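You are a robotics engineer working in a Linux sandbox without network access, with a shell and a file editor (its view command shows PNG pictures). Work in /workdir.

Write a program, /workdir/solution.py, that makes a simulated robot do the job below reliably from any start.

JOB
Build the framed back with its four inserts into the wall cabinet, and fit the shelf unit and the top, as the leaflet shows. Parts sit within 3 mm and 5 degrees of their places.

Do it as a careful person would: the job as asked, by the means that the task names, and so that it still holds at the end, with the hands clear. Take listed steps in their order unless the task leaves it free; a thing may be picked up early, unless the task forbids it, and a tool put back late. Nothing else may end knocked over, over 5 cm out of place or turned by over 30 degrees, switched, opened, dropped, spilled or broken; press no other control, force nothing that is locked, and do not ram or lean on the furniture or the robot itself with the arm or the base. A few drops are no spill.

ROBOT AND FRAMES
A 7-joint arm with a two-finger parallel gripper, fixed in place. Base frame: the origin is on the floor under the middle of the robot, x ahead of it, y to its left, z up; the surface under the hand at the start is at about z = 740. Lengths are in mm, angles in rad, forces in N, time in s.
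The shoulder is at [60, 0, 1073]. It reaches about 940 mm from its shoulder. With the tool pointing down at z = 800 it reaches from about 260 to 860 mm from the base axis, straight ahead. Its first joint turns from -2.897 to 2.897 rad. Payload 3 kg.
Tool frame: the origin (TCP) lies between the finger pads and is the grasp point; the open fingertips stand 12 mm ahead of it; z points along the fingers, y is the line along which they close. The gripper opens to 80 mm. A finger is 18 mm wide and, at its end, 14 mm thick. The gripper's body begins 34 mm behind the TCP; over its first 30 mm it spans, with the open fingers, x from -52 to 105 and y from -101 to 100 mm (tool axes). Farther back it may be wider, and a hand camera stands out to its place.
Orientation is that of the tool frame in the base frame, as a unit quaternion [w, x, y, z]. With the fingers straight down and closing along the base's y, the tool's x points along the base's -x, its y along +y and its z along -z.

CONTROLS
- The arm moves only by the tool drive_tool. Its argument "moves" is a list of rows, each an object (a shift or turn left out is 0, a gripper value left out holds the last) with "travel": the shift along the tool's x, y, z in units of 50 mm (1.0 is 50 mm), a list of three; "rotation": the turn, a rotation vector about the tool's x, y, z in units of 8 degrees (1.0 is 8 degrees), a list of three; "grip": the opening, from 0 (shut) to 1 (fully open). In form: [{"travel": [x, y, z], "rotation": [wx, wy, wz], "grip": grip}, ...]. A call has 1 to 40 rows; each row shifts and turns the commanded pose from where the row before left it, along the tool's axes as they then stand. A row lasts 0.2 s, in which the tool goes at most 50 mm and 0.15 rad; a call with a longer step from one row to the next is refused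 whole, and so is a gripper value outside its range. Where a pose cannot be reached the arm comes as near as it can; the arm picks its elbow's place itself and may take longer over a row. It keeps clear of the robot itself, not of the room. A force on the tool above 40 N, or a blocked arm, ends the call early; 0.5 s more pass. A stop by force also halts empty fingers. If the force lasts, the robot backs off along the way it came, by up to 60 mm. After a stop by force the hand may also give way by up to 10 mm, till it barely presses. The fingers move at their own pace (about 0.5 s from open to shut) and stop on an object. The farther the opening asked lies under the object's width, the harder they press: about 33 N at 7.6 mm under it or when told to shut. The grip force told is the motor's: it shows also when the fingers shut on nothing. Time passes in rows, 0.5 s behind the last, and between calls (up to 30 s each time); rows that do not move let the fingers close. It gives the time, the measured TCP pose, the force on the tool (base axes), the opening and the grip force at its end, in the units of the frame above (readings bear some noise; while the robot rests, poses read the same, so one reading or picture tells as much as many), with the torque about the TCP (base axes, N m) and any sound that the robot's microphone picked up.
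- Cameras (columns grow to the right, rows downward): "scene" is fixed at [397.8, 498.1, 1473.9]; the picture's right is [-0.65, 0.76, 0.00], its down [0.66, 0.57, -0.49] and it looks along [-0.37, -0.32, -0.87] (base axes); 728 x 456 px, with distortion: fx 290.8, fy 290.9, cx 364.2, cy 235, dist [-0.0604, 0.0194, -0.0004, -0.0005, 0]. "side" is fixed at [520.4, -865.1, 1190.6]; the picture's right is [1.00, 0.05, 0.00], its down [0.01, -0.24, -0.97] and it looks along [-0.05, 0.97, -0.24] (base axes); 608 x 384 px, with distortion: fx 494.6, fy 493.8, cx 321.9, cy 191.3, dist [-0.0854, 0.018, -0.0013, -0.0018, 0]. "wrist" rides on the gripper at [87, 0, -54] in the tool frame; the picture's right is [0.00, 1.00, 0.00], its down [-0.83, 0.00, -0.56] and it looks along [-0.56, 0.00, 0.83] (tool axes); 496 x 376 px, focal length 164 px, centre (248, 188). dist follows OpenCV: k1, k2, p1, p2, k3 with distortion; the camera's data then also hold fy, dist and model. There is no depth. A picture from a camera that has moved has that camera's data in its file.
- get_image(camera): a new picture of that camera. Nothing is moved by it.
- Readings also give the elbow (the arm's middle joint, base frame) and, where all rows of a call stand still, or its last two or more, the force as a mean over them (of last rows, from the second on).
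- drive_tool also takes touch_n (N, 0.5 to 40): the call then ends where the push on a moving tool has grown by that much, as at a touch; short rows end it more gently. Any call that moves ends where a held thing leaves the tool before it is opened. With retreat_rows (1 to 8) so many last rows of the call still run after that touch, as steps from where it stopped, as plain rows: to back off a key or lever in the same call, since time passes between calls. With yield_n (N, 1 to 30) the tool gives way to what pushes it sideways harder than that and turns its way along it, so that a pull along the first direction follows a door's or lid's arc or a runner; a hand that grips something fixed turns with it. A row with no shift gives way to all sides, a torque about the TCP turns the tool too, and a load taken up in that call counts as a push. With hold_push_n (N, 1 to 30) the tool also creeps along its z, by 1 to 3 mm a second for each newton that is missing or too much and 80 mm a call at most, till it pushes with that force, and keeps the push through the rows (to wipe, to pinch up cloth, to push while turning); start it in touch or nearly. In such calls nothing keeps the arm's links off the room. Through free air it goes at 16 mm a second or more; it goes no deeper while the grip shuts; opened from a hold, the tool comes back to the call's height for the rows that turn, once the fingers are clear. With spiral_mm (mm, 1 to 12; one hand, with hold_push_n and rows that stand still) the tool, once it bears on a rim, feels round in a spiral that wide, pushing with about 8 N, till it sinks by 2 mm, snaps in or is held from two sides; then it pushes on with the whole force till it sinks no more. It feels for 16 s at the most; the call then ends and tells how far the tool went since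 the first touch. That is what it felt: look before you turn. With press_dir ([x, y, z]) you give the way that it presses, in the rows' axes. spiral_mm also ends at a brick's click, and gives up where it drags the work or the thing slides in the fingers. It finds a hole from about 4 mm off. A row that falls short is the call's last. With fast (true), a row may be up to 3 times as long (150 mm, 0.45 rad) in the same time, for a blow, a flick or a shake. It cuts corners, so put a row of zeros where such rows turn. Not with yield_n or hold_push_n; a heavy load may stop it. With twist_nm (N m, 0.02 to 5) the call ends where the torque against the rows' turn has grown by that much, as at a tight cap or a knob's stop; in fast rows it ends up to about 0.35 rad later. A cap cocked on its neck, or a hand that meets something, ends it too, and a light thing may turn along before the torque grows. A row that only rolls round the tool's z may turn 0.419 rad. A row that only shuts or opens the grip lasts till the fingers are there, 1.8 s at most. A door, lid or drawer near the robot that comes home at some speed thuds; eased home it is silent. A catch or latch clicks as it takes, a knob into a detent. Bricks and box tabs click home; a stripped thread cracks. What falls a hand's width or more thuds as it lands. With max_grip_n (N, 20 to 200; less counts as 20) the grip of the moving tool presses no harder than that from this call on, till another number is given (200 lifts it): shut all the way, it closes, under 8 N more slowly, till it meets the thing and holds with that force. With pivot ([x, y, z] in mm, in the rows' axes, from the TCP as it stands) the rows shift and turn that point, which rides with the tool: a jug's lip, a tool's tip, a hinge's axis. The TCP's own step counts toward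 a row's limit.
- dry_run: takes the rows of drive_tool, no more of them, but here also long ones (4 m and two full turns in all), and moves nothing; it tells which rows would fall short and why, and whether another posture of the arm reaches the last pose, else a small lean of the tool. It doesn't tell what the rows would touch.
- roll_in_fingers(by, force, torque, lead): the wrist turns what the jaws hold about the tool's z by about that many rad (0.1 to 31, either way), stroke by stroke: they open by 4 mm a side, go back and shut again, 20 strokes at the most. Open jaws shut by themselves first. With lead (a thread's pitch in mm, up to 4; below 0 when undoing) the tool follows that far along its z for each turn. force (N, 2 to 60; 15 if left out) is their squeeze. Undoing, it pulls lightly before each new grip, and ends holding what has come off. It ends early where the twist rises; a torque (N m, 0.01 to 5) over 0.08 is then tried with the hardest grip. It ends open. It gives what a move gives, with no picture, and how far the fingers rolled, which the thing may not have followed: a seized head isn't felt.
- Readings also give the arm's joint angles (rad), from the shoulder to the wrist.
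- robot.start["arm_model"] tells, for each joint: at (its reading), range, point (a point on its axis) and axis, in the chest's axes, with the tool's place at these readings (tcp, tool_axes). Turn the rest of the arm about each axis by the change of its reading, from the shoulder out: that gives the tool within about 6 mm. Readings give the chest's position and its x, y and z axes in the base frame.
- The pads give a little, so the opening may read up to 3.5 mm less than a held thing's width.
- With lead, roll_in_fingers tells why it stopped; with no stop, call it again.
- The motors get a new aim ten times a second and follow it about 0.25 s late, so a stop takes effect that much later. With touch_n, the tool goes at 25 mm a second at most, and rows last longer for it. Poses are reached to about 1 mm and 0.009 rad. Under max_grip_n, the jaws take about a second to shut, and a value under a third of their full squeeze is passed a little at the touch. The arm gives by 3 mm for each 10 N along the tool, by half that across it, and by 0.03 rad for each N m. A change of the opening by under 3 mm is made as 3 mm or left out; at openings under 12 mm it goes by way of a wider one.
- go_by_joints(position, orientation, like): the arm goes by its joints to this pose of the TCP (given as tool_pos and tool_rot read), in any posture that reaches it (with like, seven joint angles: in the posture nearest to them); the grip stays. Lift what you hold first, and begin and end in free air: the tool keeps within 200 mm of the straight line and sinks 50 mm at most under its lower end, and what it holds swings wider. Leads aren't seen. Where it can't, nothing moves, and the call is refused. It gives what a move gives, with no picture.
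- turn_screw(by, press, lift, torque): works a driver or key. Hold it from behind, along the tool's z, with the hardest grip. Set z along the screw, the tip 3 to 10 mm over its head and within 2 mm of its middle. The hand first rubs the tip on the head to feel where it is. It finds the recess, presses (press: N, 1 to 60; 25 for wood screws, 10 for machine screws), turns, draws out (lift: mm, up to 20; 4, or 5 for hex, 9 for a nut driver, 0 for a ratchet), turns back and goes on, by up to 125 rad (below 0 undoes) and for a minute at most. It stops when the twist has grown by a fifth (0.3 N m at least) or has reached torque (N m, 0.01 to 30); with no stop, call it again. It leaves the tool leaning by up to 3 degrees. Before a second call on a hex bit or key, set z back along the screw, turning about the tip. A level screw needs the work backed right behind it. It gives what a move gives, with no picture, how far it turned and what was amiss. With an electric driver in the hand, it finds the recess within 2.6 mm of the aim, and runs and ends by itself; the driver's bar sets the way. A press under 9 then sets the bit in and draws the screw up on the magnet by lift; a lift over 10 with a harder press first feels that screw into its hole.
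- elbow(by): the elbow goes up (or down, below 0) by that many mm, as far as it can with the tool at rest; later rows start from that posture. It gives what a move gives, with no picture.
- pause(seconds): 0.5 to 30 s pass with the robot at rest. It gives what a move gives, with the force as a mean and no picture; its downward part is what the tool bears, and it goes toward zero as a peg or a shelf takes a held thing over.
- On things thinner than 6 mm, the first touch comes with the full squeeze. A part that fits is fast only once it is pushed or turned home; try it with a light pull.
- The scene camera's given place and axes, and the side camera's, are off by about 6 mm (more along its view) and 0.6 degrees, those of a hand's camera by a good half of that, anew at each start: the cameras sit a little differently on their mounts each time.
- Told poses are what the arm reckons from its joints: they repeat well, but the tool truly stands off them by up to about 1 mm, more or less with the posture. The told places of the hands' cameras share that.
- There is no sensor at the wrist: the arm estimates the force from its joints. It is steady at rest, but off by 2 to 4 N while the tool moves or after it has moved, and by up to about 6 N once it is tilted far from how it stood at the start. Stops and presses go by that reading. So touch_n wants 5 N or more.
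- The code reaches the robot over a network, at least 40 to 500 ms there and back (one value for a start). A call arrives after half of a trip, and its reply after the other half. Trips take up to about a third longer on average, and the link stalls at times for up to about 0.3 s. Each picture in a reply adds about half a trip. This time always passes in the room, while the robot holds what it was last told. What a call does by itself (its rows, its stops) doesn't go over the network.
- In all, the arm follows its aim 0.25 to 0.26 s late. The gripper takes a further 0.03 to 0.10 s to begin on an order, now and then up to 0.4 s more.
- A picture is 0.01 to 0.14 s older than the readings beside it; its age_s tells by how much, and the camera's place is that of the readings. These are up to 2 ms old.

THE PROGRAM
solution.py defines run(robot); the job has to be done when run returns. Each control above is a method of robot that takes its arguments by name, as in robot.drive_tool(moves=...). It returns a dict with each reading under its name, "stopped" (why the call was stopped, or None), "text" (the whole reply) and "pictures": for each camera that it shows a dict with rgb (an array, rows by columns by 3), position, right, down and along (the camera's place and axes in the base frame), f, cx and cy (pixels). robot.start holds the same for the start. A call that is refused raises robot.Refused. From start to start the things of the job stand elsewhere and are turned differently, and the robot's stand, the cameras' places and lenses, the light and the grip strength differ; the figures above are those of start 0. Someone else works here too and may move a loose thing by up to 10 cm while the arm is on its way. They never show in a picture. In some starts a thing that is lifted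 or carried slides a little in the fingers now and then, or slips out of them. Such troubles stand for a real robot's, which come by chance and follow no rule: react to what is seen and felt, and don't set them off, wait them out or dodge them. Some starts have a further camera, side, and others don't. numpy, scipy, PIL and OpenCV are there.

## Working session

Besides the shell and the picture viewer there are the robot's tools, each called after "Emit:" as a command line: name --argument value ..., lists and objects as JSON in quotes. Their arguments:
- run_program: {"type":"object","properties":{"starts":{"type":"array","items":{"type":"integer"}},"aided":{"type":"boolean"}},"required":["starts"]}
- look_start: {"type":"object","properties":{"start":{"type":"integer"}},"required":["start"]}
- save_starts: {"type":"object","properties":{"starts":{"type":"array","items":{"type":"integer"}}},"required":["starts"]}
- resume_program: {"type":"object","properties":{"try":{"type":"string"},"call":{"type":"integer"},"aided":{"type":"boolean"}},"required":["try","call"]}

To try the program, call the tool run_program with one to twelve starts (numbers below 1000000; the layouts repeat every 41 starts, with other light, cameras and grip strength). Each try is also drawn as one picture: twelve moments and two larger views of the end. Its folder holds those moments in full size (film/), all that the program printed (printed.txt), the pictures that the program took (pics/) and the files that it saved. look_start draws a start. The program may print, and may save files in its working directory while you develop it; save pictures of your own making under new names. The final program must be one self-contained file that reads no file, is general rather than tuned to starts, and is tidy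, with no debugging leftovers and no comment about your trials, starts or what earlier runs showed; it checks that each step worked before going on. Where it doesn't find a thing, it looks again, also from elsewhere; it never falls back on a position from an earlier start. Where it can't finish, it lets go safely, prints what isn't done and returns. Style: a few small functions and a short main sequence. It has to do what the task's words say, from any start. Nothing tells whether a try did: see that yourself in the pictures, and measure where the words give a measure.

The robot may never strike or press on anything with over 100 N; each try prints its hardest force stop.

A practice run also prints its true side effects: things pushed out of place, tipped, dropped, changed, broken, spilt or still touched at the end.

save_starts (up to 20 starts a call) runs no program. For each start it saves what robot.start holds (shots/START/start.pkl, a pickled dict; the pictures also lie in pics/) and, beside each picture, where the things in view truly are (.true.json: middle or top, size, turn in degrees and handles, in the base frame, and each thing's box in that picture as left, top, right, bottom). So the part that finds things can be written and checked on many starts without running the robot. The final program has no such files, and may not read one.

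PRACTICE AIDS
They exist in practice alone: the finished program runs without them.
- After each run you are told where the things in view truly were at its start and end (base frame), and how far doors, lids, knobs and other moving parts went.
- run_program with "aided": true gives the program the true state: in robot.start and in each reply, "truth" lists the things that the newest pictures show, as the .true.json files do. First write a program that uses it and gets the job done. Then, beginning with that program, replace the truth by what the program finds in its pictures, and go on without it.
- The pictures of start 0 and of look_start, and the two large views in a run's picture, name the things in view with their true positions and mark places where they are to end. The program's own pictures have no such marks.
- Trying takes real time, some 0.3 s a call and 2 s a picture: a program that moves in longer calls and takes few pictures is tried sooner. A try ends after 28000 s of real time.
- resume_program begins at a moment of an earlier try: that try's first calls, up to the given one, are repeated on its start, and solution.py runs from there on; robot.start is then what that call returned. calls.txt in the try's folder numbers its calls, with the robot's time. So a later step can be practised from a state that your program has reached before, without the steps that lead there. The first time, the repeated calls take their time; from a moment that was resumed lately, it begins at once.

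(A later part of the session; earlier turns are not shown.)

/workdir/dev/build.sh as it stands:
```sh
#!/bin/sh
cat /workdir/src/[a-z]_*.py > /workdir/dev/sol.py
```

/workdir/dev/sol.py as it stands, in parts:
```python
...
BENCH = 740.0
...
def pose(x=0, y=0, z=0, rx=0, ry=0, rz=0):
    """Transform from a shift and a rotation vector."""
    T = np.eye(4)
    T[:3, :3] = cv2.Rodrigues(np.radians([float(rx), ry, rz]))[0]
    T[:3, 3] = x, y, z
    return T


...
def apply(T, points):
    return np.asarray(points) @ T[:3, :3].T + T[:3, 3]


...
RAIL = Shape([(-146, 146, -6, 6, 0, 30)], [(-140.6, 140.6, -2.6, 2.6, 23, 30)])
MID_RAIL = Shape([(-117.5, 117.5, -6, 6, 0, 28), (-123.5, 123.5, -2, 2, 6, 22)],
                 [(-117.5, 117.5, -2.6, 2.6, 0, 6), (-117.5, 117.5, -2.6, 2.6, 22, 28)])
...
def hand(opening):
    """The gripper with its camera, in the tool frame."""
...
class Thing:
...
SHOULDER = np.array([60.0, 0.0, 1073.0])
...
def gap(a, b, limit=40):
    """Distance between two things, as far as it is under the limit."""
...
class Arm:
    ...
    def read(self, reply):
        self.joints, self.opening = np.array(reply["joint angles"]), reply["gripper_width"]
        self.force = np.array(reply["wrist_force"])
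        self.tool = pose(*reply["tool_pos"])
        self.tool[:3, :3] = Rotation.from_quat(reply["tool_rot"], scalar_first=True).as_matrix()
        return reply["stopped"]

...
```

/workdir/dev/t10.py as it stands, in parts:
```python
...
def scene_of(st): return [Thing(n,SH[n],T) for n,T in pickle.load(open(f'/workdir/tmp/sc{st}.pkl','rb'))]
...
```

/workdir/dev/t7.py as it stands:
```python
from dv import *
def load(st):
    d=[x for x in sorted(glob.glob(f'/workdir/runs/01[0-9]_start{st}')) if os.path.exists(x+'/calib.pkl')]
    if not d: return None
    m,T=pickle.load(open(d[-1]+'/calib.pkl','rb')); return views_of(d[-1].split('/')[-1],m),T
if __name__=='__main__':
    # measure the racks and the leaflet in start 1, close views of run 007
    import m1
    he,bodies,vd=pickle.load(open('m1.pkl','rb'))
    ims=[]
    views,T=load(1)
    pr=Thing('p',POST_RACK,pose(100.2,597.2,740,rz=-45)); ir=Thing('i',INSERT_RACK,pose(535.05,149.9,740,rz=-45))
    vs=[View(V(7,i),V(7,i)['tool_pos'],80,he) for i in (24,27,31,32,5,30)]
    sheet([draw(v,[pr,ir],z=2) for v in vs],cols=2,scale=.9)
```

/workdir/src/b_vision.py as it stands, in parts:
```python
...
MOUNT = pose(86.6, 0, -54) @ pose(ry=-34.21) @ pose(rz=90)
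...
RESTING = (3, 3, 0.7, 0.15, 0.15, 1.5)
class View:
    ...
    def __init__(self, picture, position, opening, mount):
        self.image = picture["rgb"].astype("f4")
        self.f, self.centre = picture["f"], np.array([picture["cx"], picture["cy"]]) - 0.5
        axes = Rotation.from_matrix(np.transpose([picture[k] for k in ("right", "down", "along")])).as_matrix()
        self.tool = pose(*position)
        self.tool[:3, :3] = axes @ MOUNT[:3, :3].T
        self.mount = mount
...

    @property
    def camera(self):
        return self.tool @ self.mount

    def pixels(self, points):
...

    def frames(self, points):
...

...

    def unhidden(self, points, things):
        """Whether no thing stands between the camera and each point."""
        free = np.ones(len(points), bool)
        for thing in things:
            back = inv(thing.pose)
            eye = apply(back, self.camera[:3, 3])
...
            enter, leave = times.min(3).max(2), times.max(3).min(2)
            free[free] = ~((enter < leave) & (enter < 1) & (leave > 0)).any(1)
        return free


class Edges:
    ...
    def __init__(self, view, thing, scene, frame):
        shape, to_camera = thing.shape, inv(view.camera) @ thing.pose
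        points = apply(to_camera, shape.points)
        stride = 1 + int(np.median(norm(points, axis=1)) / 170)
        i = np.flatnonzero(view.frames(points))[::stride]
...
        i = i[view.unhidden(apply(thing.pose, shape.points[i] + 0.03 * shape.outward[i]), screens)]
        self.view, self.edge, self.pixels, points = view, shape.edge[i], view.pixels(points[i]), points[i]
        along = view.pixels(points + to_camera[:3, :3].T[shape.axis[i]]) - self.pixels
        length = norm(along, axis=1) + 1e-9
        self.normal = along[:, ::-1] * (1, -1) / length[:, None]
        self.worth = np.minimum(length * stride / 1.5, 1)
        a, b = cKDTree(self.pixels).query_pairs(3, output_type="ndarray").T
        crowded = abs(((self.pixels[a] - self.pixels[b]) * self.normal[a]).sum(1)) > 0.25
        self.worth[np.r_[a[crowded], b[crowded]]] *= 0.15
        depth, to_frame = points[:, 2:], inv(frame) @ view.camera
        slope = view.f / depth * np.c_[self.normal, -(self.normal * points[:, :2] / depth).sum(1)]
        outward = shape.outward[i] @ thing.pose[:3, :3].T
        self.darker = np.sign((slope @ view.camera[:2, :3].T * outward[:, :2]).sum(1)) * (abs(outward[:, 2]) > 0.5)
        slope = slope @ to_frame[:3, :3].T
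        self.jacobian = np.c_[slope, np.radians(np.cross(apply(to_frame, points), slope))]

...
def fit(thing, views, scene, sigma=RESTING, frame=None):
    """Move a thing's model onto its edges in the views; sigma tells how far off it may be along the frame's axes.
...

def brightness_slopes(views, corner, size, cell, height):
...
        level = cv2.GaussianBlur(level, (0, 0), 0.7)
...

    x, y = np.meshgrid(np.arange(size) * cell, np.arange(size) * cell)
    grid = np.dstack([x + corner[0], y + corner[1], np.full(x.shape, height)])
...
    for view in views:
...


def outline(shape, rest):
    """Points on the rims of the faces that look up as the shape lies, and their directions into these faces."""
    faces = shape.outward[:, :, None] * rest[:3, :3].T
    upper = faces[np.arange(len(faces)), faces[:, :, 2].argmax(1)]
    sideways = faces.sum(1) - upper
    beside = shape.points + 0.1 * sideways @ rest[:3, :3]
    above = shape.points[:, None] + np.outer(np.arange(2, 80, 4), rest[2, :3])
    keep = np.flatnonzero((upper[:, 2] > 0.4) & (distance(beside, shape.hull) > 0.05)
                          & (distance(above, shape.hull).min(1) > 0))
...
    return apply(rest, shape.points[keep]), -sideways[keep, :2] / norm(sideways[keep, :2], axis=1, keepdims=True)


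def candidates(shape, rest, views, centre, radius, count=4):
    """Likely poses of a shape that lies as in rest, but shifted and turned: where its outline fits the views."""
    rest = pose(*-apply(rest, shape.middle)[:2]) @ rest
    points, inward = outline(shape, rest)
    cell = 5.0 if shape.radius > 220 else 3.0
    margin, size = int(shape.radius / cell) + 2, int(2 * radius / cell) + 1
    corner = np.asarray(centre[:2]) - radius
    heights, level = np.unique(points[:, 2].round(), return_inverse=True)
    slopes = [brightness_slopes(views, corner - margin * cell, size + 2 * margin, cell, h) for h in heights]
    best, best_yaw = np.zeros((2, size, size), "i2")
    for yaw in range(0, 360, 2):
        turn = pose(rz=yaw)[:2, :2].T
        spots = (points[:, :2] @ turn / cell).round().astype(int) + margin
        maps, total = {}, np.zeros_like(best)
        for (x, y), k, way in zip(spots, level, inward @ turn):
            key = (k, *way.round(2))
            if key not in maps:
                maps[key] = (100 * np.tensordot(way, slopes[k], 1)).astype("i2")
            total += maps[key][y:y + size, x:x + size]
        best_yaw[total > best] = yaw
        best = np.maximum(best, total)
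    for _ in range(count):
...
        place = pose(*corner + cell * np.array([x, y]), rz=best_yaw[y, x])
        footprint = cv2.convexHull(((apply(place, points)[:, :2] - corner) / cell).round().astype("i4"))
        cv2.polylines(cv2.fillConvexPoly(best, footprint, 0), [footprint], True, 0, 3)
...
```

View /workdir/tmp/a.png

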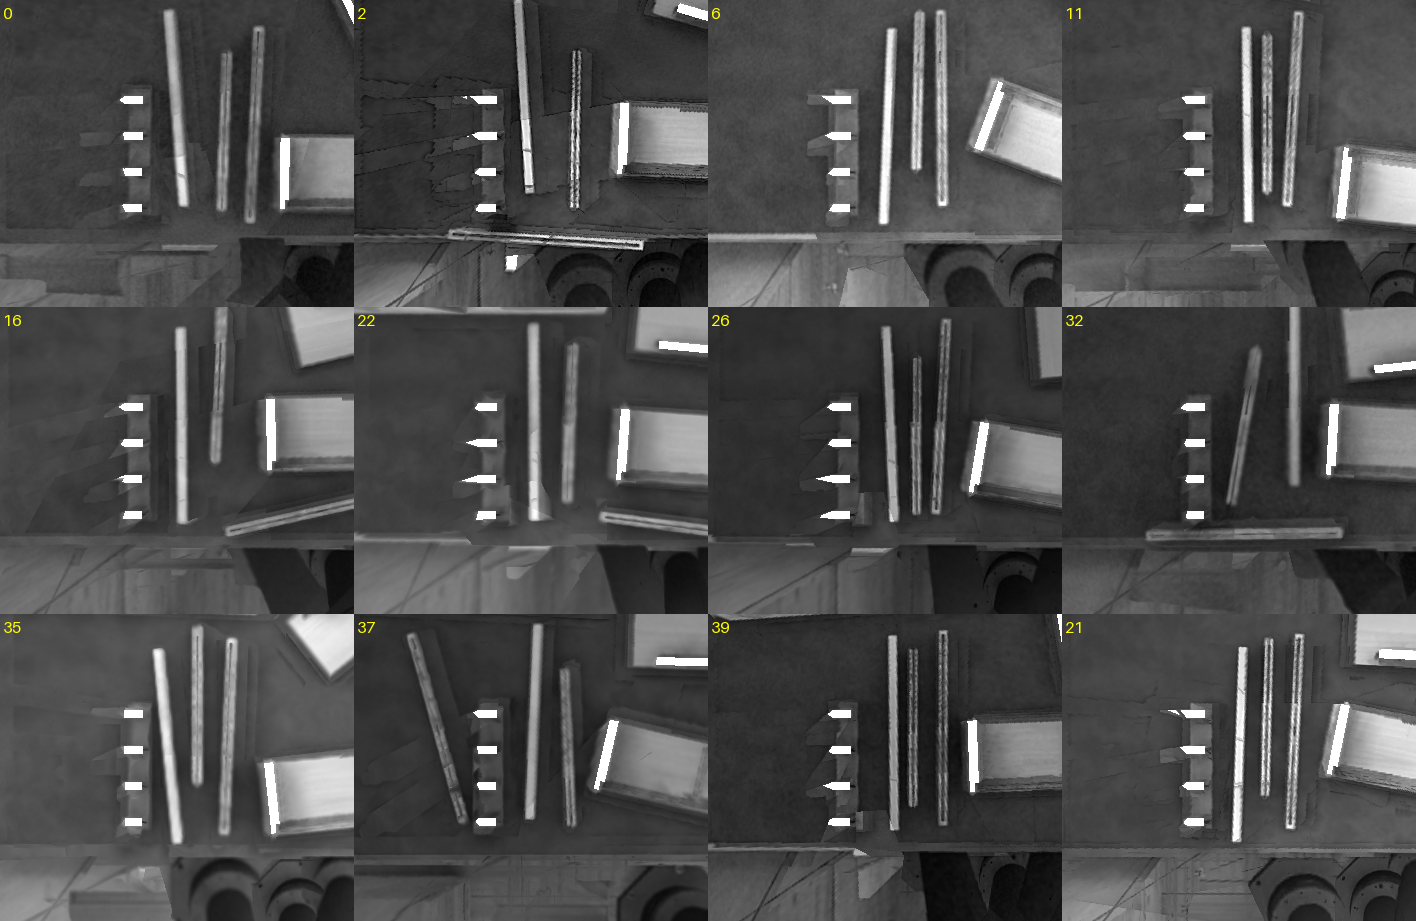

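```bash
cd /workdir/src; python - <<'EOF'
p='b_vision.py'; s=open(p).read()
a=s.index('def brightness_slopes'); b=s.index('def outline')
s=s[:a]+'''def brightness_slopes(views, corner, size, cell, height):
    """Which way it grows brighter on a level plane: as the views agree, and by the darkest that any of them shows."""
    def slope(level, scale):
        level = cv2.GaussianBlur(level, (0, 0), 0.7)
        both = np.array([cv2.Sobel(level, -1, 1, 0), cv2.Sobel(level, -1, 0, 1)])
        return both / (norm(both, axis=0) + scale)

    x, y = np.meshgrid(np.arange(size) * cell, np.arange(size) * cell)
    grid = np.dstack([x + corner[0], y + corner[1], np.full(x.shape, height)])
    total, count, darkest = 0, 0.3, np.float32(6)
    for view in views:
        level, weight = view.brightness(grid)
        total, count = total + weight * slope(level, 0.3), count + weight
        darkest = np.where(weight > 0, np.minimum(darkest, level), darkest)
    return (total / count + slope(darkest, 1) * (count > 0.9)) / 2


'''+s[b:]
s=s.replace('''    keep = keep[::1 + len(keep) // 150]
''','''    edges = [keep[shape.edge[keep] == edge] for edge in np.unique(shape.edge[keep])]
    keep = np.concatenate([e[np.linspace(0, len(e) - 1, int(1.5 * len(e) ** 0.5) + 1).astype(int)] for e in edges])
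''')
s=s.replace("        x, y = cv2.minMaxLoc(best)[3]\n","        _, peak, _, (x, y) = cv2.minMaxLoc(best)\n").replace("        yield place @ rest","        yield peak / 100 / len(points), place @ rest")
a=s.index('        self.mount = mount'); b=s.index('    def unhidden')
s=s[:a]+'''        self.mount = mount
        self.free = np.zeros(self.image.shape[:2], "u1")
        self.free[5:FREE_ROWS, 5:-5] = 1
        for finger in hand(round(opening)).hull[:6] + (-1.5, 1.5):
            corners = self.pixels(apply(inv(mount), list(itertools.product(*finger))))
            cv2.fillConvexPoly(self.free, cv2.convexHull(corners.astype("i4")), 0)

    @property
    def camera(self):
        return self.tool @ self.mount

    def pixels(self, points):
        return (self.centre + self.f * points[..., :2] / np.maximum(points[..., 2:], 1)).astype("f4")

    def frames(self, points):
        """Whether points, given in the camera's frame, fall within the picture and clear of the fingers."""
        u = self.pixels(points).clip(0, np.array(self.free.shape[::-1]) - 1).astype(int)
        return (points[..., 2] > 15) & (self.free[u[..., 1], u[..., 0]] > 0)

    def brightness(self, grid):
        """Log brightness at a grid of points, and a weight that tells how well each is seen."""
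        points = apply(inv(self.camera), grid)
        level = cv2.remap(np.log(self.image[..., :2].mean(2) + 25), self.pixels(points), None, cv2.INTER_LINEAR)
        return level, self.frames(points) * 300 / (norm(points, axis=2) + 100)

'''+s[b:]
s=s.replace('''            boxes = thing.shape.boxes
            if thing is self.hand:
                boxes = boxes[boxes[:, 0, 0] < 0] + (-2, 2)
            times = (boxes - eye''','''            times = (thing.shape.boxes - eye''')
s=s.replace("screens = [thing, view.hand] + [t","screens = [thing] + [t")
s=s.replace("self.pixels, points = view, shape.edge[i], view.pixels(points[i]), points[i]","self.pixels, points = view, shape.edge[i], view.pixels(points[i]), points[i]")
s=s.replace("FREE_ROWS = 300 ","FREE_ROWS = 298 ")
open(p,'w').write(s)
EOF
../dev/build.sh; cd ../dev; cat > t12.py <<'EOF'
from t10 import *
import json
def groove(t,views):
    x,y=np.meshgrid(np.arange(-100,101,4),(-4.3,0,4.3)); G=apply(t.pose,np.dstack([x,y,np.full(x.shape,t.shape.high[2])]))
    s=n=0
    for v in views:
        l,w=v.brightness(G); w=(w.min(0)*v.unhidden(G[1],SC))**4; s+=(w*((l[0]+l[2])/2-l[1])).sum(); n+=w.sum()
    return s/(n+1e-9)
for st in map(int,sys.argv[1:]):
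    L=load(st)
    if L is None: continue
    views,T=L; scene=scene_of(st); SC=scene; c=T[:2,3]+150*(T[:2,3]-SHOULDER[:2])/norm(T[:2,3]-SHOULDER[:2]); t0=time.time(); out=f'{st}:'
    for sh in (MID_RAIL,RAIL):
        R=[]
        for k,(s,P) in enumerate(candidates(sh,pose(z=BENCH),views,c,560,8)):
            t=Thing('b',sh,P)
            if min(gap(t,o) for o in scene)>-2: q=fit(t,views,scene); R.append((s,q,groove(t,views),k,t))
        out+=' | '+' '.join('%.2f,%.2f,%.2f/%d'%r[:4] for r in R[:4 if sh is MID_RAIL else 3])
        if sh is MID_RAIL: scene=scene+[R[0][4]]
    print(out,'%.0fs'%(time.time()-t0),flush=True)
EOF
(python t12.py $(seq 0 2 39) > ../tmp/o1.txt 2>&1 &  python t12.py $(seq 1 2 39) > ../tmp/o2.txt 2>&1; wait); cat ../tmp/o1.txt ../tmp/o2.txt | sed 's/0\././g'
```

```text
0: | .48,.66,-.07/0 .46,.77,.17/1 .40,.80,.19/2 .26,.31,-.04/5 | .50,.86,.19/1 .40,.56,.15/3 .28,.38,-.07/7 3s
2: | .49,.79,.02/0 .42,.90,.86/1 .35,.68,.10/2 .33,.51,.02/3 | .42,.92,.69/2 .38,.69,.72/4 .30,.64,.36/6 3s
4: | .46,.87,.29/0 .45,.63,-.06/1 .34,.77,.29/2 .32,.57,.09/3 | .60,.73,-.05/0 .46,.89,.30/1 .31,.52,.04/5 4s
6: | .47,.56,-.04/0 .45,.75,.28/1 .38,.82,.30/2 .36,.51,.04/3 | .51,.87,.29/1 .41,.43,.03/2 .41,.62,.22/3 4s
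8: | .50,.82,.18/0 .50,.61,-.08/1 .41,.74,.16/2 .29,.57,.00/4 | .65,.71,-.08/0 .53,.83,.17/1 .27,.27,-.04/6 3s
10: | .48,.85,.39/0 .46,.60,-.04/1 .38,.80,.38/2 .29,.44,-.03/3 | .61,.76,-.03/0 .50,.89,.37/1 3s
12: | .50,.68,-.03/0 .48,.91,.43/1 .45,.90,.40/2 .30,.38,-.02/3 | .55,.94,.42/1 .40,.68,.38/2 3s
14: | .48,.62,-.06/0 .46,.78,.24/1 .40,.83,.23/2 .28,.56,.07/3 | .55,.87,.22/1 .43,.61,.23/2 .27,.46,.14/7 4s
16: | .48,.80,.39/0 .42,.59,-.08/1 .42,.80,.20/2 .30,.58,.05/5 | .56,.72,-.08/1 3s
18: | .47,.60,-.07/0 .45,.83,.26/1 .43,.82,.20/2 .35,.36,.02/3 | .52,.87,.23/1 .39,.27,.00/3 .38,.61,.22/5 3s
20: | .48,.87,.30/0 .43,.63,-.04/1 .37,.92,.43/2 .34,.60,.09/3 | .59,.73,-.04/0 .47,.96,.42/1 .36,.56,.15/4 4s
22: | .45,.70,.34/0 .42,.53,-.08/1 .42,.70,.16/2 .29,.50,.23/4 | .52,.60,-.09/1 .35,.52,.09/3 .30,.37,.00/4 3s
24: | .45,.87,.26/0 .43,.64,-.05/1 .36,.86,.30/2 .30,.42,-.05/3 | .58,.73,-.05/0 .49,.93,.31/1 .27,.36,-.02/6 4s
26: | .44,.56,-.02/0 .42,.81,.48/1 .36,.78,.46/3 .25,.59,.01/4 | .48,.90,.43/1 .36,.65,.37/3 .26,.25,-.09/5 3s
30: | .49,.67,-.03/0 .48,.85,.36/1 .43,.86,.37/2 .28,.51,.05/4 | .55,.92,.37/1 .40,.63,.33/2 .34,.51,.07/4 4s
32: | .44,.62,-.08/0 .43,.71,.12/1 .42,.70,.22/2 .31,.61,.05/4 | .52,.76,.20/1 .40,.61,.13/2 4s
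34: | .47,.74,-.03/0 .45,.87,.36/1 .43,.86,.38/2 .32,.61,.07/3 | .53,.93,.37/1 .35,.67,.31/2 .29,.21,-.01/7 3s
36: | .50,.90,.34/0 .43,.64,-.05/1 .36,.78,.24/2 .32,.60,.06/3 | .59,.75,-.05/0 .47,.87,.26/1 .37,.56,.00/3 5s
38: | .54,.72,-.01/0 .47,.90,.39/1 .39,.87,.58/2 .30,.57,.07/4 | .50,.94,.58/1 .36,.67,.32/3 .30,.52,.03/6 3s
1: | .51,.81,.00/0 .45,.96,.71/1 .40,.94,.60/2 .34,.59,.03/3 | .49,.95,.63/1 .40,.83,.69/2 3s
3: | .45,.91,.70/0 .42,.73,.01/1 .37,.86,.62/3 .26,.44,.00/4 | .52,.83,.01/0 .51,.94,.63/1 .30,.35,.02/4 3s
5: | .46,.85,.49/0 .44,.71,-.01/1 .36,.91,.50/2 .27,.60,-.00/3 | .57,.77,-.01/0 .49,.96,.50/1 3s
7: | .44,.73,.15/0 .40,.54,-.09/1 .35,.70,.13/2 .33,.58,.08/3 | .59,.69,-.06/0 .51,.82,.15/1 .38,.29,.10/3 4s
9: | .49,.87,.51/0 .48,.53,-.07/1 .46,.83,.23/2 .29,.34,-.04/4 | .62,.66,-.06/1 .38,.62,.19/3 .28,.36,-.03/6 4s
11: | .47,.58,-.08/0 .46,.80,.34/1 .41,.83,.34/2 .27,.68,.23/5 | .52,.90,.37/1 .40,.65,.32/2 .27,.13,.03/7 3s
13: | .62,.95,.52/0 .45,.65,-.02/1 .39,.86,.37/2 .32,.59,.06/3 | .59,.78,-.02/0 .52,.89,.39/1 .36,.54,-.01/3 4s
15: | .50,.74,-.02/0 .48,.92,.53/1 .42,.87,.50/2 .29,.42,-.00/4 | .54,.95,.50/1 .38,.67,.51/3 3s
17: | .50,.58,-.07/0 .48,.74,.23/1 .40,.83,.22/2 .29,.55,.00/4 | .51,.88,.24/1 .41,.61,.19/2 .29,.54,-.02/6 4s
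21: | .47,.91,.59/0 .47,.75,.00/1 .39,.87,.53/2 .33,.56,.04/3 | .62,.81,.00/0 .52,.92,.54/1 .37,.43,.04/3 4s
23: | .48,.68,-.03/0 .45,.84,.35/1 .43,.90,.42/2 .33,.53,.02/3 | .57,.93,.33/1 .36,.58,.35/3 .32,.22,.02/5 4s
25: | .46,.64,-.00/0 .44,.87,.35/1 .38,.86,.52/2 .26,.56,-.00/4 | .45,.90,.50/1 .29,.32,.14/5 .28,.35,.02/6 3s
29: | .48,.74,.01/0 .46,.92,.42/1 .44,.88,.52/2 .33,.62,.10/4 | .54,.95,.54/1 .34,.22,-.06/4 .33,.71,.39/6 4s
31: | .48,.74,-.02/0 .46,.91,.51/1 .40,.93,.46/2 .30,.63,.05/4 | .48,.96,.49/1 .39,.65,.46/3 .29,.26,.03/6 4s
35: | .48,.54,-.07/0 .47,.68,.13/1 .41,.74,.12/2 .30,.53,.05/4 | .51,.81,.14/1 .43,.60,.09/2 .34,.17,-.05/5 4s
37: | .44,.63,-.06/0 .43,.85,.24/1 .39,.68,.08/2 .29,.59,-.05/3 | .49,.74,.13/1 .36,.62,.15/3 .27,.44,-.04/6 3s
39: | .49,.62,-.01/0 .42,.91,.62/1 .37,.89,.57/2 .33,.23,-.03/3 | .48,.93,.58/1 .35,.23,-.05/3 .35,.66,.56/4 3s
```

```bash
cd /workdir && ls && cat src/a_geometry.py src/b_vision.py
```

```text
dev
pics
runs
shots
solution.py
src
start0
tmp
"""Assemble the wall cabinet: framed back with four inserts, shelf unit and top.

Every part is found and measured in the wrist camera's pictures by fitting the edges of a box model.
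Lengths are in mm, angles in degrees (joints in rad).
"""
import functools
import itertools

import cv2
import numpy as np
from numpy.linalg import inv, norm
from scipy.optimize import least_squares
from scipy.spatial import cKDTree
from scipy.spatial.transform import Rotation

BENCH = 740.0


class Trouble(Exception):
    """A step did not work."""


# ---------------------------------------------------------------- geometry

def pose(x=0, y=0, z=0, rx=0, ry=0, rz=0):
    """Transform from a shift and a rotation vector."""
    T = np.eye(4)
    T[:3, :3] = cv2.Rodrigues(np.radians([float(rx), ry, rz]))[0]
    T[:3, 3] = x, y, z
    return T


def offset(A, B):
    """Shift and rotation vector that lead from A to B, in A's axes."""
    T = inv(A) @ B
    return np.r_[T[:3, 3], Rotation.from_matrix(T[:3, :3]).as_rotvec(degrees=True)]


def apply(T, points):
    return np.asarray(points) @ T[:3, :3].T + T[:3, 3]


def distance(points, boxes):
    """Distance of each point from the nearest box, negative inside."""
    out = np.maximum(boxes[:, :, 0] - points[..., None, :], points[..., None, :] - boxes[:, :, 1])
    return (norm(np.maximum(out, 0), axis=-1) + np.minimum(out.max(-1), 0)).min(-1)


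def carve(box, hole):
    """The boxes that remain of a box when a hole is cut out."""
    if (np.minimum(box[:, 1], hole[:, 1]) <= np.maximum(box[:, 0], hole[:, 0])).any():
        return [box]
    pieces, rest = [], box.copy()
    for axis, end in itertools.product((2, 1, 0), (0, 1)):
        if rest[axis, 0] < hole[axis, end] < rest[axis, 1]:
            pieces.append(rest.copy())
            pieces[-1][axis, 1 - end] = rest[axis, end] = hole[axis, end]
    return pieces


class Shape:
    """Boxes (x0, x1, y0, y1, z0, z1) less holes, with sample points on the outer edges."""

    def __init__(self, add, cut=(), step=2.0):
        self.hull = self.boxes = np.sort(np.reshape(add, (-1, 3, 2)).astype(float))
        for hole in np.sort(np.reshape(cut, (-1, 3, 2))):
            self.boxes = np.array([piece for box in self.boxes for piece in carve(box, hole)])
        self.low, self.high = self.hull[:, :, 0].min(0), self.hull[:, :, 1].max(0)
        self.middle, self.radius = (self.low + self.high) / 2, norm(self.high - self.low) / 2
        found = []
        for axis in range(3):
            ticks = [np.unique(self.boxes[:, k]) for k in range(3)]
            ticks[axis] = np.concatenate([np.linspace(a, b, 2 * int(np.ceil((b - a) / step)) + 1)[1::2]
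                                          for a, b in zip(ticks[axis], ticks[axis][1:])])
            order = np.roll(range(3), 2 - axis)
            lines = np.stack(np.meshgrid(*ticks, indexing="ij"), -1).transpose(*order, 3).reshape(-1, len(ticks[axis]), 3)
            quadrants = np.insert([[1, 1], [1, -1], [-1, 1], [-1, -1]], axis, 0, axis=1)
            for line in lines:
                solid = distance(line[:, None] + 0.01 * quadrants, self.boxes) < 0
                on = solid.sum(1) == 1
                found.append(np.c_[line, -(solid @ quadrants), [[axis, len(found)]] * len(line)][on])
        found = np.concatenate(found)
        self.points, self.outward = found[:, :3], found[:, 3:6]
        self.axis, self.edge = found[:, 6:].astype(int).T


def mirrored(*boxes):
    return [b for x0, x1, *rest in boxes for b in ((x0, x1, *rest), (-x1, -x0, *rest))]


CARCASS = Shape([(-160, 160, -60, 60, 0, 14)] + mirrored((140, 154, -52.6, 54, 14, 205)),
                [(-146.6, 146.6, -52.6, -39.4, 6, 205), (-5.8, 5.8, -34.5, 47, 10, 14), (128.2, 140, -34.5, 47, 10, 14)])
RAIL = Shape([(-146, 146, -6, 6, 0, 30)], [(-140.6, 140.6, -2.6, 2.6, 23, 30)])
MID_RAIL = Shape([(-117.5, 117.5, -6, 6, 0, 28), (-123.5, 123.5, -2, 2, 6, 22)],
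                 [(-117.5, 117.5, -2.6, 2.6, 0, 6), (-117.5, 117.5, -2.6, 2.6, 22, 28)])
STILE = Shape([(-14, 14, -6, 6, 11, 155), (-6, 8, -2, 2, 0, 166)], [(-14, -7, -2.6, 2.6, 11, 155)])
MUNTIN = Shape([(-13, 13, -6, 6, 11, 69), (-7, 7, -2, 2, 0, 80)], mirrored((7, 13, -2.6, 2.6, 11, 69)))
INSERT = Shape([(-57.5, 57.5, -2, 2, 0, 69)])
SHELF = Shape([(-72, -62, -40, 40, 0, 96), (62, 72, -40, 40, 0, 72), (-62, 62, -40, 40, 66, 72), (-62, 62, -40, 40, 33, 39)])
TOP = Shape([(-160, 160, -60, 60, 0, 12), (-110, 110, -52, -40, 12, 38)])
POST_RACK = Shape([(-21.5, 21.5, -96.5, 96.5, 0, 16)])
INSERT_RACK = Shape([(-66.5, 66.5, -86, 86, 0, 15)])
LEAFLET = Shape([(-211, 211, 0, 3, 0, 300)], step=15)


@functools.cache
def hand(opening):
    """The gripper with its camera, in the tool frame."""
    h = opening / 2
    fingers = [(-w, w, side * h, side * (h + t), z0, z1) for side in (1, -1)
               for w, t, z0, z1 in ((9, 15, -6, 12), (10.5, 21, -20, -6), (10.5, 27, -34, -20))]
    return Shape(fingers + [(-22, 22, -102, 102, -50, -34), (-32, 32, -102, 102, -100, -50), (-53, -25, -25, 25, -98, -45),
                            (70, 112, -16, 16, -82, -42), (30, 80, -6, 6, -105, -60)], step=6)


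class Thing:
    def __init__(self, name, shape, place=None):
        self.name, self.shape, self.pose = name, shape, place

    @property
    def middle(self):
        return apply(self.pose, self.shape.middle)


# ---------------------------------------------------------------- vision

MOUNT = pose(86.6, 0, -54) @ pose(ry=-34.21) @ pose(rz=90)
FREE_ROWS = 298                     # the gripper's body hides the rows below
RESTING = (3, 3, 0.7, 0.15, 0.15, 1.5)


class View:
    """A wrist picture, with the tool's pose and the camera's mount on it."""

    def __init__(self, picture, position, opening, mount):
        self.image = picture["rgb"].astype("f4")
        self.f, self.centre = picture["f"], np.array([picture["cx"], picture["cy"]]) - 0.5
        axes = Rotation.from_matrix(np.transpose([picture[k] for k in ("right", "down", "along")])).as_matrix()
        self.tool = pose(*position)
        self.tool[:3, :3] = axes @ MOUNT[:3, :3].T
        self.mount = mount
        self.free = np.zeros(self.image.shape[:2], "u1")
        self.free[5:FREE_ROWS, 5:-5] = 1
        for finger in hand(round(opening)).hull[:6] + (-1.5, 1.5):
            corners = self.pixels(apply(inv(mount), list(itertools.product(*finger))))
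            cv2.fillConvexPoly(self.free, cv2.convexHull(corners.astype("i4")), 0)

    @property
    def camera(self):
        return self.tool @ self.mount

    def pixels(self, points):
        return (self.centre + self.f * points[..., :2] / np.maximum(points[..., 2:], 1)).astype("f4")

    def frames(self, points):
        """Whether points, given in the camera's frame, fall within the picture and clear of the fingers."""
        u = self.pixels(points).clip(0, np.array(self.free.shape[::-1]) - 1).astype(int)
        return (points[..., 2] > 15) & (self.free[u[..., 1], u[..., 0]] > 0)

    def brightness(self, grid):
        """Log brightness at a grid of points, and a weight that tells how well each is seen."""
        points = apply(inv(self.camera), grid)
        level = cv2.remap(np.log(self.image[..., :2].mean(2) + 25), self.pixels(points), None, cv2.INTER_LINEAR)
        return level, self.frames(points) * 300 / (norm(points, axis=2) + 100)

    def unhidden(self, points, things):
        """Whether no thing stands between the camera and each point."""
        free = np.ones(len(points), bool)
        for thing in things:
            back = inv(thing.pose)
            eye = apply(back, self.camera[:3, 3])
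            times = (thing.shape.boxes - eye[:, None]) / (apply(back, points[free]) - eye + 1e-9)[:, None, :, None]
            enter, leave = times.min(3).max(2), times.max(3).min(2)
            free[free] = ~((enter < leave) & (enter < 1) & (leave > 0)).any(1)
        return free


class Edges:
    """The samples of a thing's edges that a view shows, and how they move in it as the thing moves in a frame."""

    def __init__(self, view, thing, scene, frame):
        shape, to_camera = thing.shape, inv(view.camera) @ thing.pose
        points = apply(to_camera, shape.points)
        stride = 1 + int(np.median(norm(points, axis=1)) / 170)
        i = np.flatnonzero(view.frames(points))[::stride]
        screens = [thing] + [t for t in scene if t is not thing]
        i = i[view.unhidden(apply(thing.pose, shape.points[i] + 0.03 * shape.outward[i]), screens)]
        self.view, self.edge, self.pixels, points = view, shape.edge[i], view.pixels(points[i]), points[i]
        along = view.pixels(points + to_camera[:3, :3].T[shape.axis[i]]) - self.pixels
        length = norm(along, axis=1) + 1e-9
        self.normal = along[:, ::-1] * (1, -1) / length[:, None]
        self.worth = np.minimum(length * stride / 1.5, 1)
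        a, b = cKDTree(self.pixels).query_pairs(3, output_type="ndarray").T
        crowded = abs(((self.pixels[a] - self.pixels[b]) * self.normal[a]).sum(1)) > 0.25
        self.worth[np.r_[a[crowded], b[crowded]]] *= 0.15
        depth, to_frame = points[:, 2:], inv(frame) @ view.camera
        slope = view.f / depth * np.c_[self.normal, -(self.normal * points[:, :2] / depth).sum(1)]
        outward = shape.outward[i] @ thing.pose[:3, :3].T
        self.darker = np.sign((slope @ view.camera[:2, :3].T * outward[:, :2]).sum(1)) * (abs(outward[:, 2]) > 0.5)
        slope = slope @ to_frame[:3, :3].T
        self.jacobian = np.c_[slope, np.radians(np.cross(apply(to_frame, points), slope))]

    def steps(self, reach):
        """Size and contrast of the picture's steps along each normal, every half pixel up to reach + 0.5.

        A level face is brighter than what lies beside it, so a step the other way counts for less.
        """
        across, profile = np.arange(-reach - 1, reach + 1.1, 0.5)[:, None] * self.normal[:, None], 0
        for side in (-1.2, 0, 1.2):
            at = ((self.pixels + side * self.normal[:, ::-1] * (1, -1))[:, None] + across).astype("f4")
            profile = profile + cv2.remap(self.view.image, at[..., 0], at[..., 1], cv2.INTER_CUBIC) / 3
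        change = profile[:, 2:] - profile[:, :-2]
        size = norm(change, axis=2)
        wrong_way = change.sum(2) * self.darker[:, None] > 0
        return size, size / (norm(profile[:, 1:-1], axis=2) + 50) * np.where(wrong_way, 0.35, 1)

    def errors(self, tolerance=0.4, reach=2):
        """How far along each normal the nearest clear step lies, its weight, and how far it confirms the sample."""
        size, contrast = self.steps(reach)
        at = np.arange(-reach, reach + 0.1, 0.5)
        contrast = contrast[:, 1:-1] * (size[:, 1:-1] >= size[:, :-2]) * (size[:, 1:-1] > size[:, 2:])
        row, k = np.arange(len(size)), (contrast * np.exp(-2 * (at / reach) ** 2)).argmax(1)
        before, peak, after = size[row, k], size[row, k + 1], size[row, k + 2]
        error = at[k] + (0.25 * (before - after) / np.minimum(before - 2 * peak + after, -1e-6)).clip(-0.5, 0.5)
        distinct = (contrast[row, k] / 0.08 - 0.25).clip(0, 1)
        variance = 0.25 ** 2 + 0.1 ** 2 * np.bincount(self.edge, self.worth * distinct)[self.edge]
        weight = self.worth * distinct ** 2 / variance / (1 + (error / tolerance) ** 2) ** 2
        return error, weight, self.worth * distinct / (1 + (error / 0.7) ** 4)


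def vote(sets, sigma):
    """The shift, of about sigma at most, that lays the most edge samples on steps in the pictures."""
    jacobian, worth = np.concatenate([e.jacobian for e in sets]), np.concatenate([e.worth for e in sets])
    reach = int(min(24, 2.5 * norm(jacobian * sigma, axis=1).max())) + 1
    table = np.concatenate([e.steps(reach)[1] for e in sets])
    table = worth[:, None] * table / (table + 0.15)
    table[:, (0, -1)] = 0
    rows, dice = np.arange(len(table))[::1 + len(table) // 500], np.random.default_rng(0)
    best = np.zeros((1, 6))
    for spread, count in ((1, 3000), (0.3, 30), (0.1, 30), (0.04, 20)):
        tries = np.r_[best, np.repeat(best, count, 0) + spread * dice.normal(size=(len(best) * count, 6))]
        cells = (2 * (tries * sigma) @ jacobian[rows].T + 2 * reach + 1.5).astype(int).clip(0, table.shape[1] - 1)
        merit = table[rows, cells].sum(1) * (1 - 0.004 * np.square(tries).sum(1))
        best = tries[np.argsort(-merit)[:30]]
    return best[0] * sigma


def fit(thing, views, scene, sigma=RESTING, frame=None):
    """Move a thing's model onto its edges in the views; sigma tells how far off it may be along the frame's axes.

    Returns the share of its visible edges that the pictures confirm.
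    """
    start, shift, score, prior = thing.pose, np.zeros(6), 0, np.diag(1 / np.square(sigma))
    frame = pose(*thing.middle) if frame is None else frame
    for turn in range(5):
        sets = [e for e in (Edges(view, thing, scene, frame) for view in views) if len(e.edge)]
        if not sets:
            return 0
        if turn == 0:
            shift = vote(sets, np.array(sigma))
        else:
            jacobian = np.concatenate([e.jacobian for e in sets])
            error, weight, confirmed = np.hstack([e.errors(1.6 / turn) for e in sets])
            shift += np.linalg.solve(prior + jacobian.T * weight @ jacobian, jacobian.T @ (weight * error) - prior @ shift)
            score = confirmed.sum() / (3 + sum(e.worth.sum() for e in sets))
        thing.pose = frame @ pose(*shift) @ inv(frame) @ start
    return score


def brightness_slopes(views, corner, size, cell, height):
    """Which way it grows brighter on a level plane: as the views agree, and by the darkest that any of them shows."""
    def slope(level, scale):
        level = cv2.GaussianBlur(level, (0, 0), 0.7)
        both = np.array([cv2.Sobel(level, -1, 1, 0), cv2.Sobel(level, -1, 0, 1)])
        return both / (norm(both, axis=0) + scale)

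    x, y = np.meshgrid(np.arange(size) * cell, np.arange(size) * cell)
    grid = np.dstack([x + corner[0], y + corner[1], np.full(x.shape, height)])
    total, count, darkest = 0, 0.3, np.float32(6)
    for view in views:
        level, weight = view.brightness(grid)
        total, count = total + weight * slope(level, 0.3), count + weight
        darkest = np.where(weight > 0, np.minimum(darkest, level), darkest)
    return (total / count + slope(darkest, 1) * (count > 0.9)) / 2


def outline(shape, rest):
    """Points on the rims of the faces that look up as the shape lies, and their directions into these faces."""
    faces = shape.outward[:, :, None] * rest[:3, :3].T
    upper = faces[np.arange(len(faces)), faces[:, :, 2].argmax(1)]
    sideways = faces.sum(1) - upper
    beside = shape.points + 0.1 * sideways @ rest[:3, :3]
    above = shape.points[:, None] + np.outer(np.arange(2, 80, 4), rest[2, :3])
    keep = np.flatnonzero((upper[:, 2] > 0.4) & (distance(beside, shape.hull) > 0.05)
                          & (distance(above, shape.hull).min(1) > 0))
    edges = [keep[shape.edge[keep] == edge] for edge in np.unique(shape.edge[keep])]
    keep = np.concatenate([e[np.linspace(0, len(e) - 1, int(1.5 * len(e) ** 0.5) + 1).astype(int)] for e in edges])
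    return apply(rest, shape.points[keep]), -sideways[keep, :2] / norm(sideways[keep, :2], axis=1, keepdims=True)


def candidates(shape, rest, views, centre, radius, count=4):
    """Likely poses of a shape that lies as in rest, but shifted and turned: where its outline fits the views."""
    rest = pose(*-apply(rest, shape.middle)[:2]) @ rest
    points, inward = outline(shape, rest)
    cell = 5.0 if shape.radius > 220 else 3.0
    margin, size = int(shape.radius / cell) + 2, int(2 * radius / cell) + 1
    corner = np.asarray(centre[:2]) - radius
    heights, level = np.unique(points[:, 2].round(), return_inverse=True)
    slopes = [brightness_slopes(views, corner - margin * cell, size + 2 * margin, cell, h) for h in heights]
    best, best_yaw = np.zeros((2, size, size), "i2")
    for yaw in range(0, 360, 2):
        turn = pose(rz=yaw)[:2, :2].T
        spots = (points[:, :2] @ turn / cell).round().astype(int) + margin
        maps, total = {}, np.zeros_like(best)
        for (x, y), k, way in zip(spots, level, inward @ turn):
            key = (k, *way.round(2))
            if key not in maps:
                maps[key] = (100 * np.tensordot(way, slopes[k], 1)).astype("i2")
            total += maps[key][y:y + size, x:x + size]
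        best_yaw[total > best] = yaw
        best = np.maximum(best, total)
    for _ in range(count):
        _, peak, _, (x, y) = cv2.minMaxLoc(best)
        place = pose(*corner + cell * np.array([x, y]), rz=best_yaw[y, x])
        footprint = cv2.convexHull(((apply(place, points)[:, :2] - corner) / cell).round().astype("i4"))
        cv2.polylines(cv2.fillConvexPoly(best, footprint, 0), [footprint], True, 0, 3)
        yield peak / 100 / len(points), place @ rest
```

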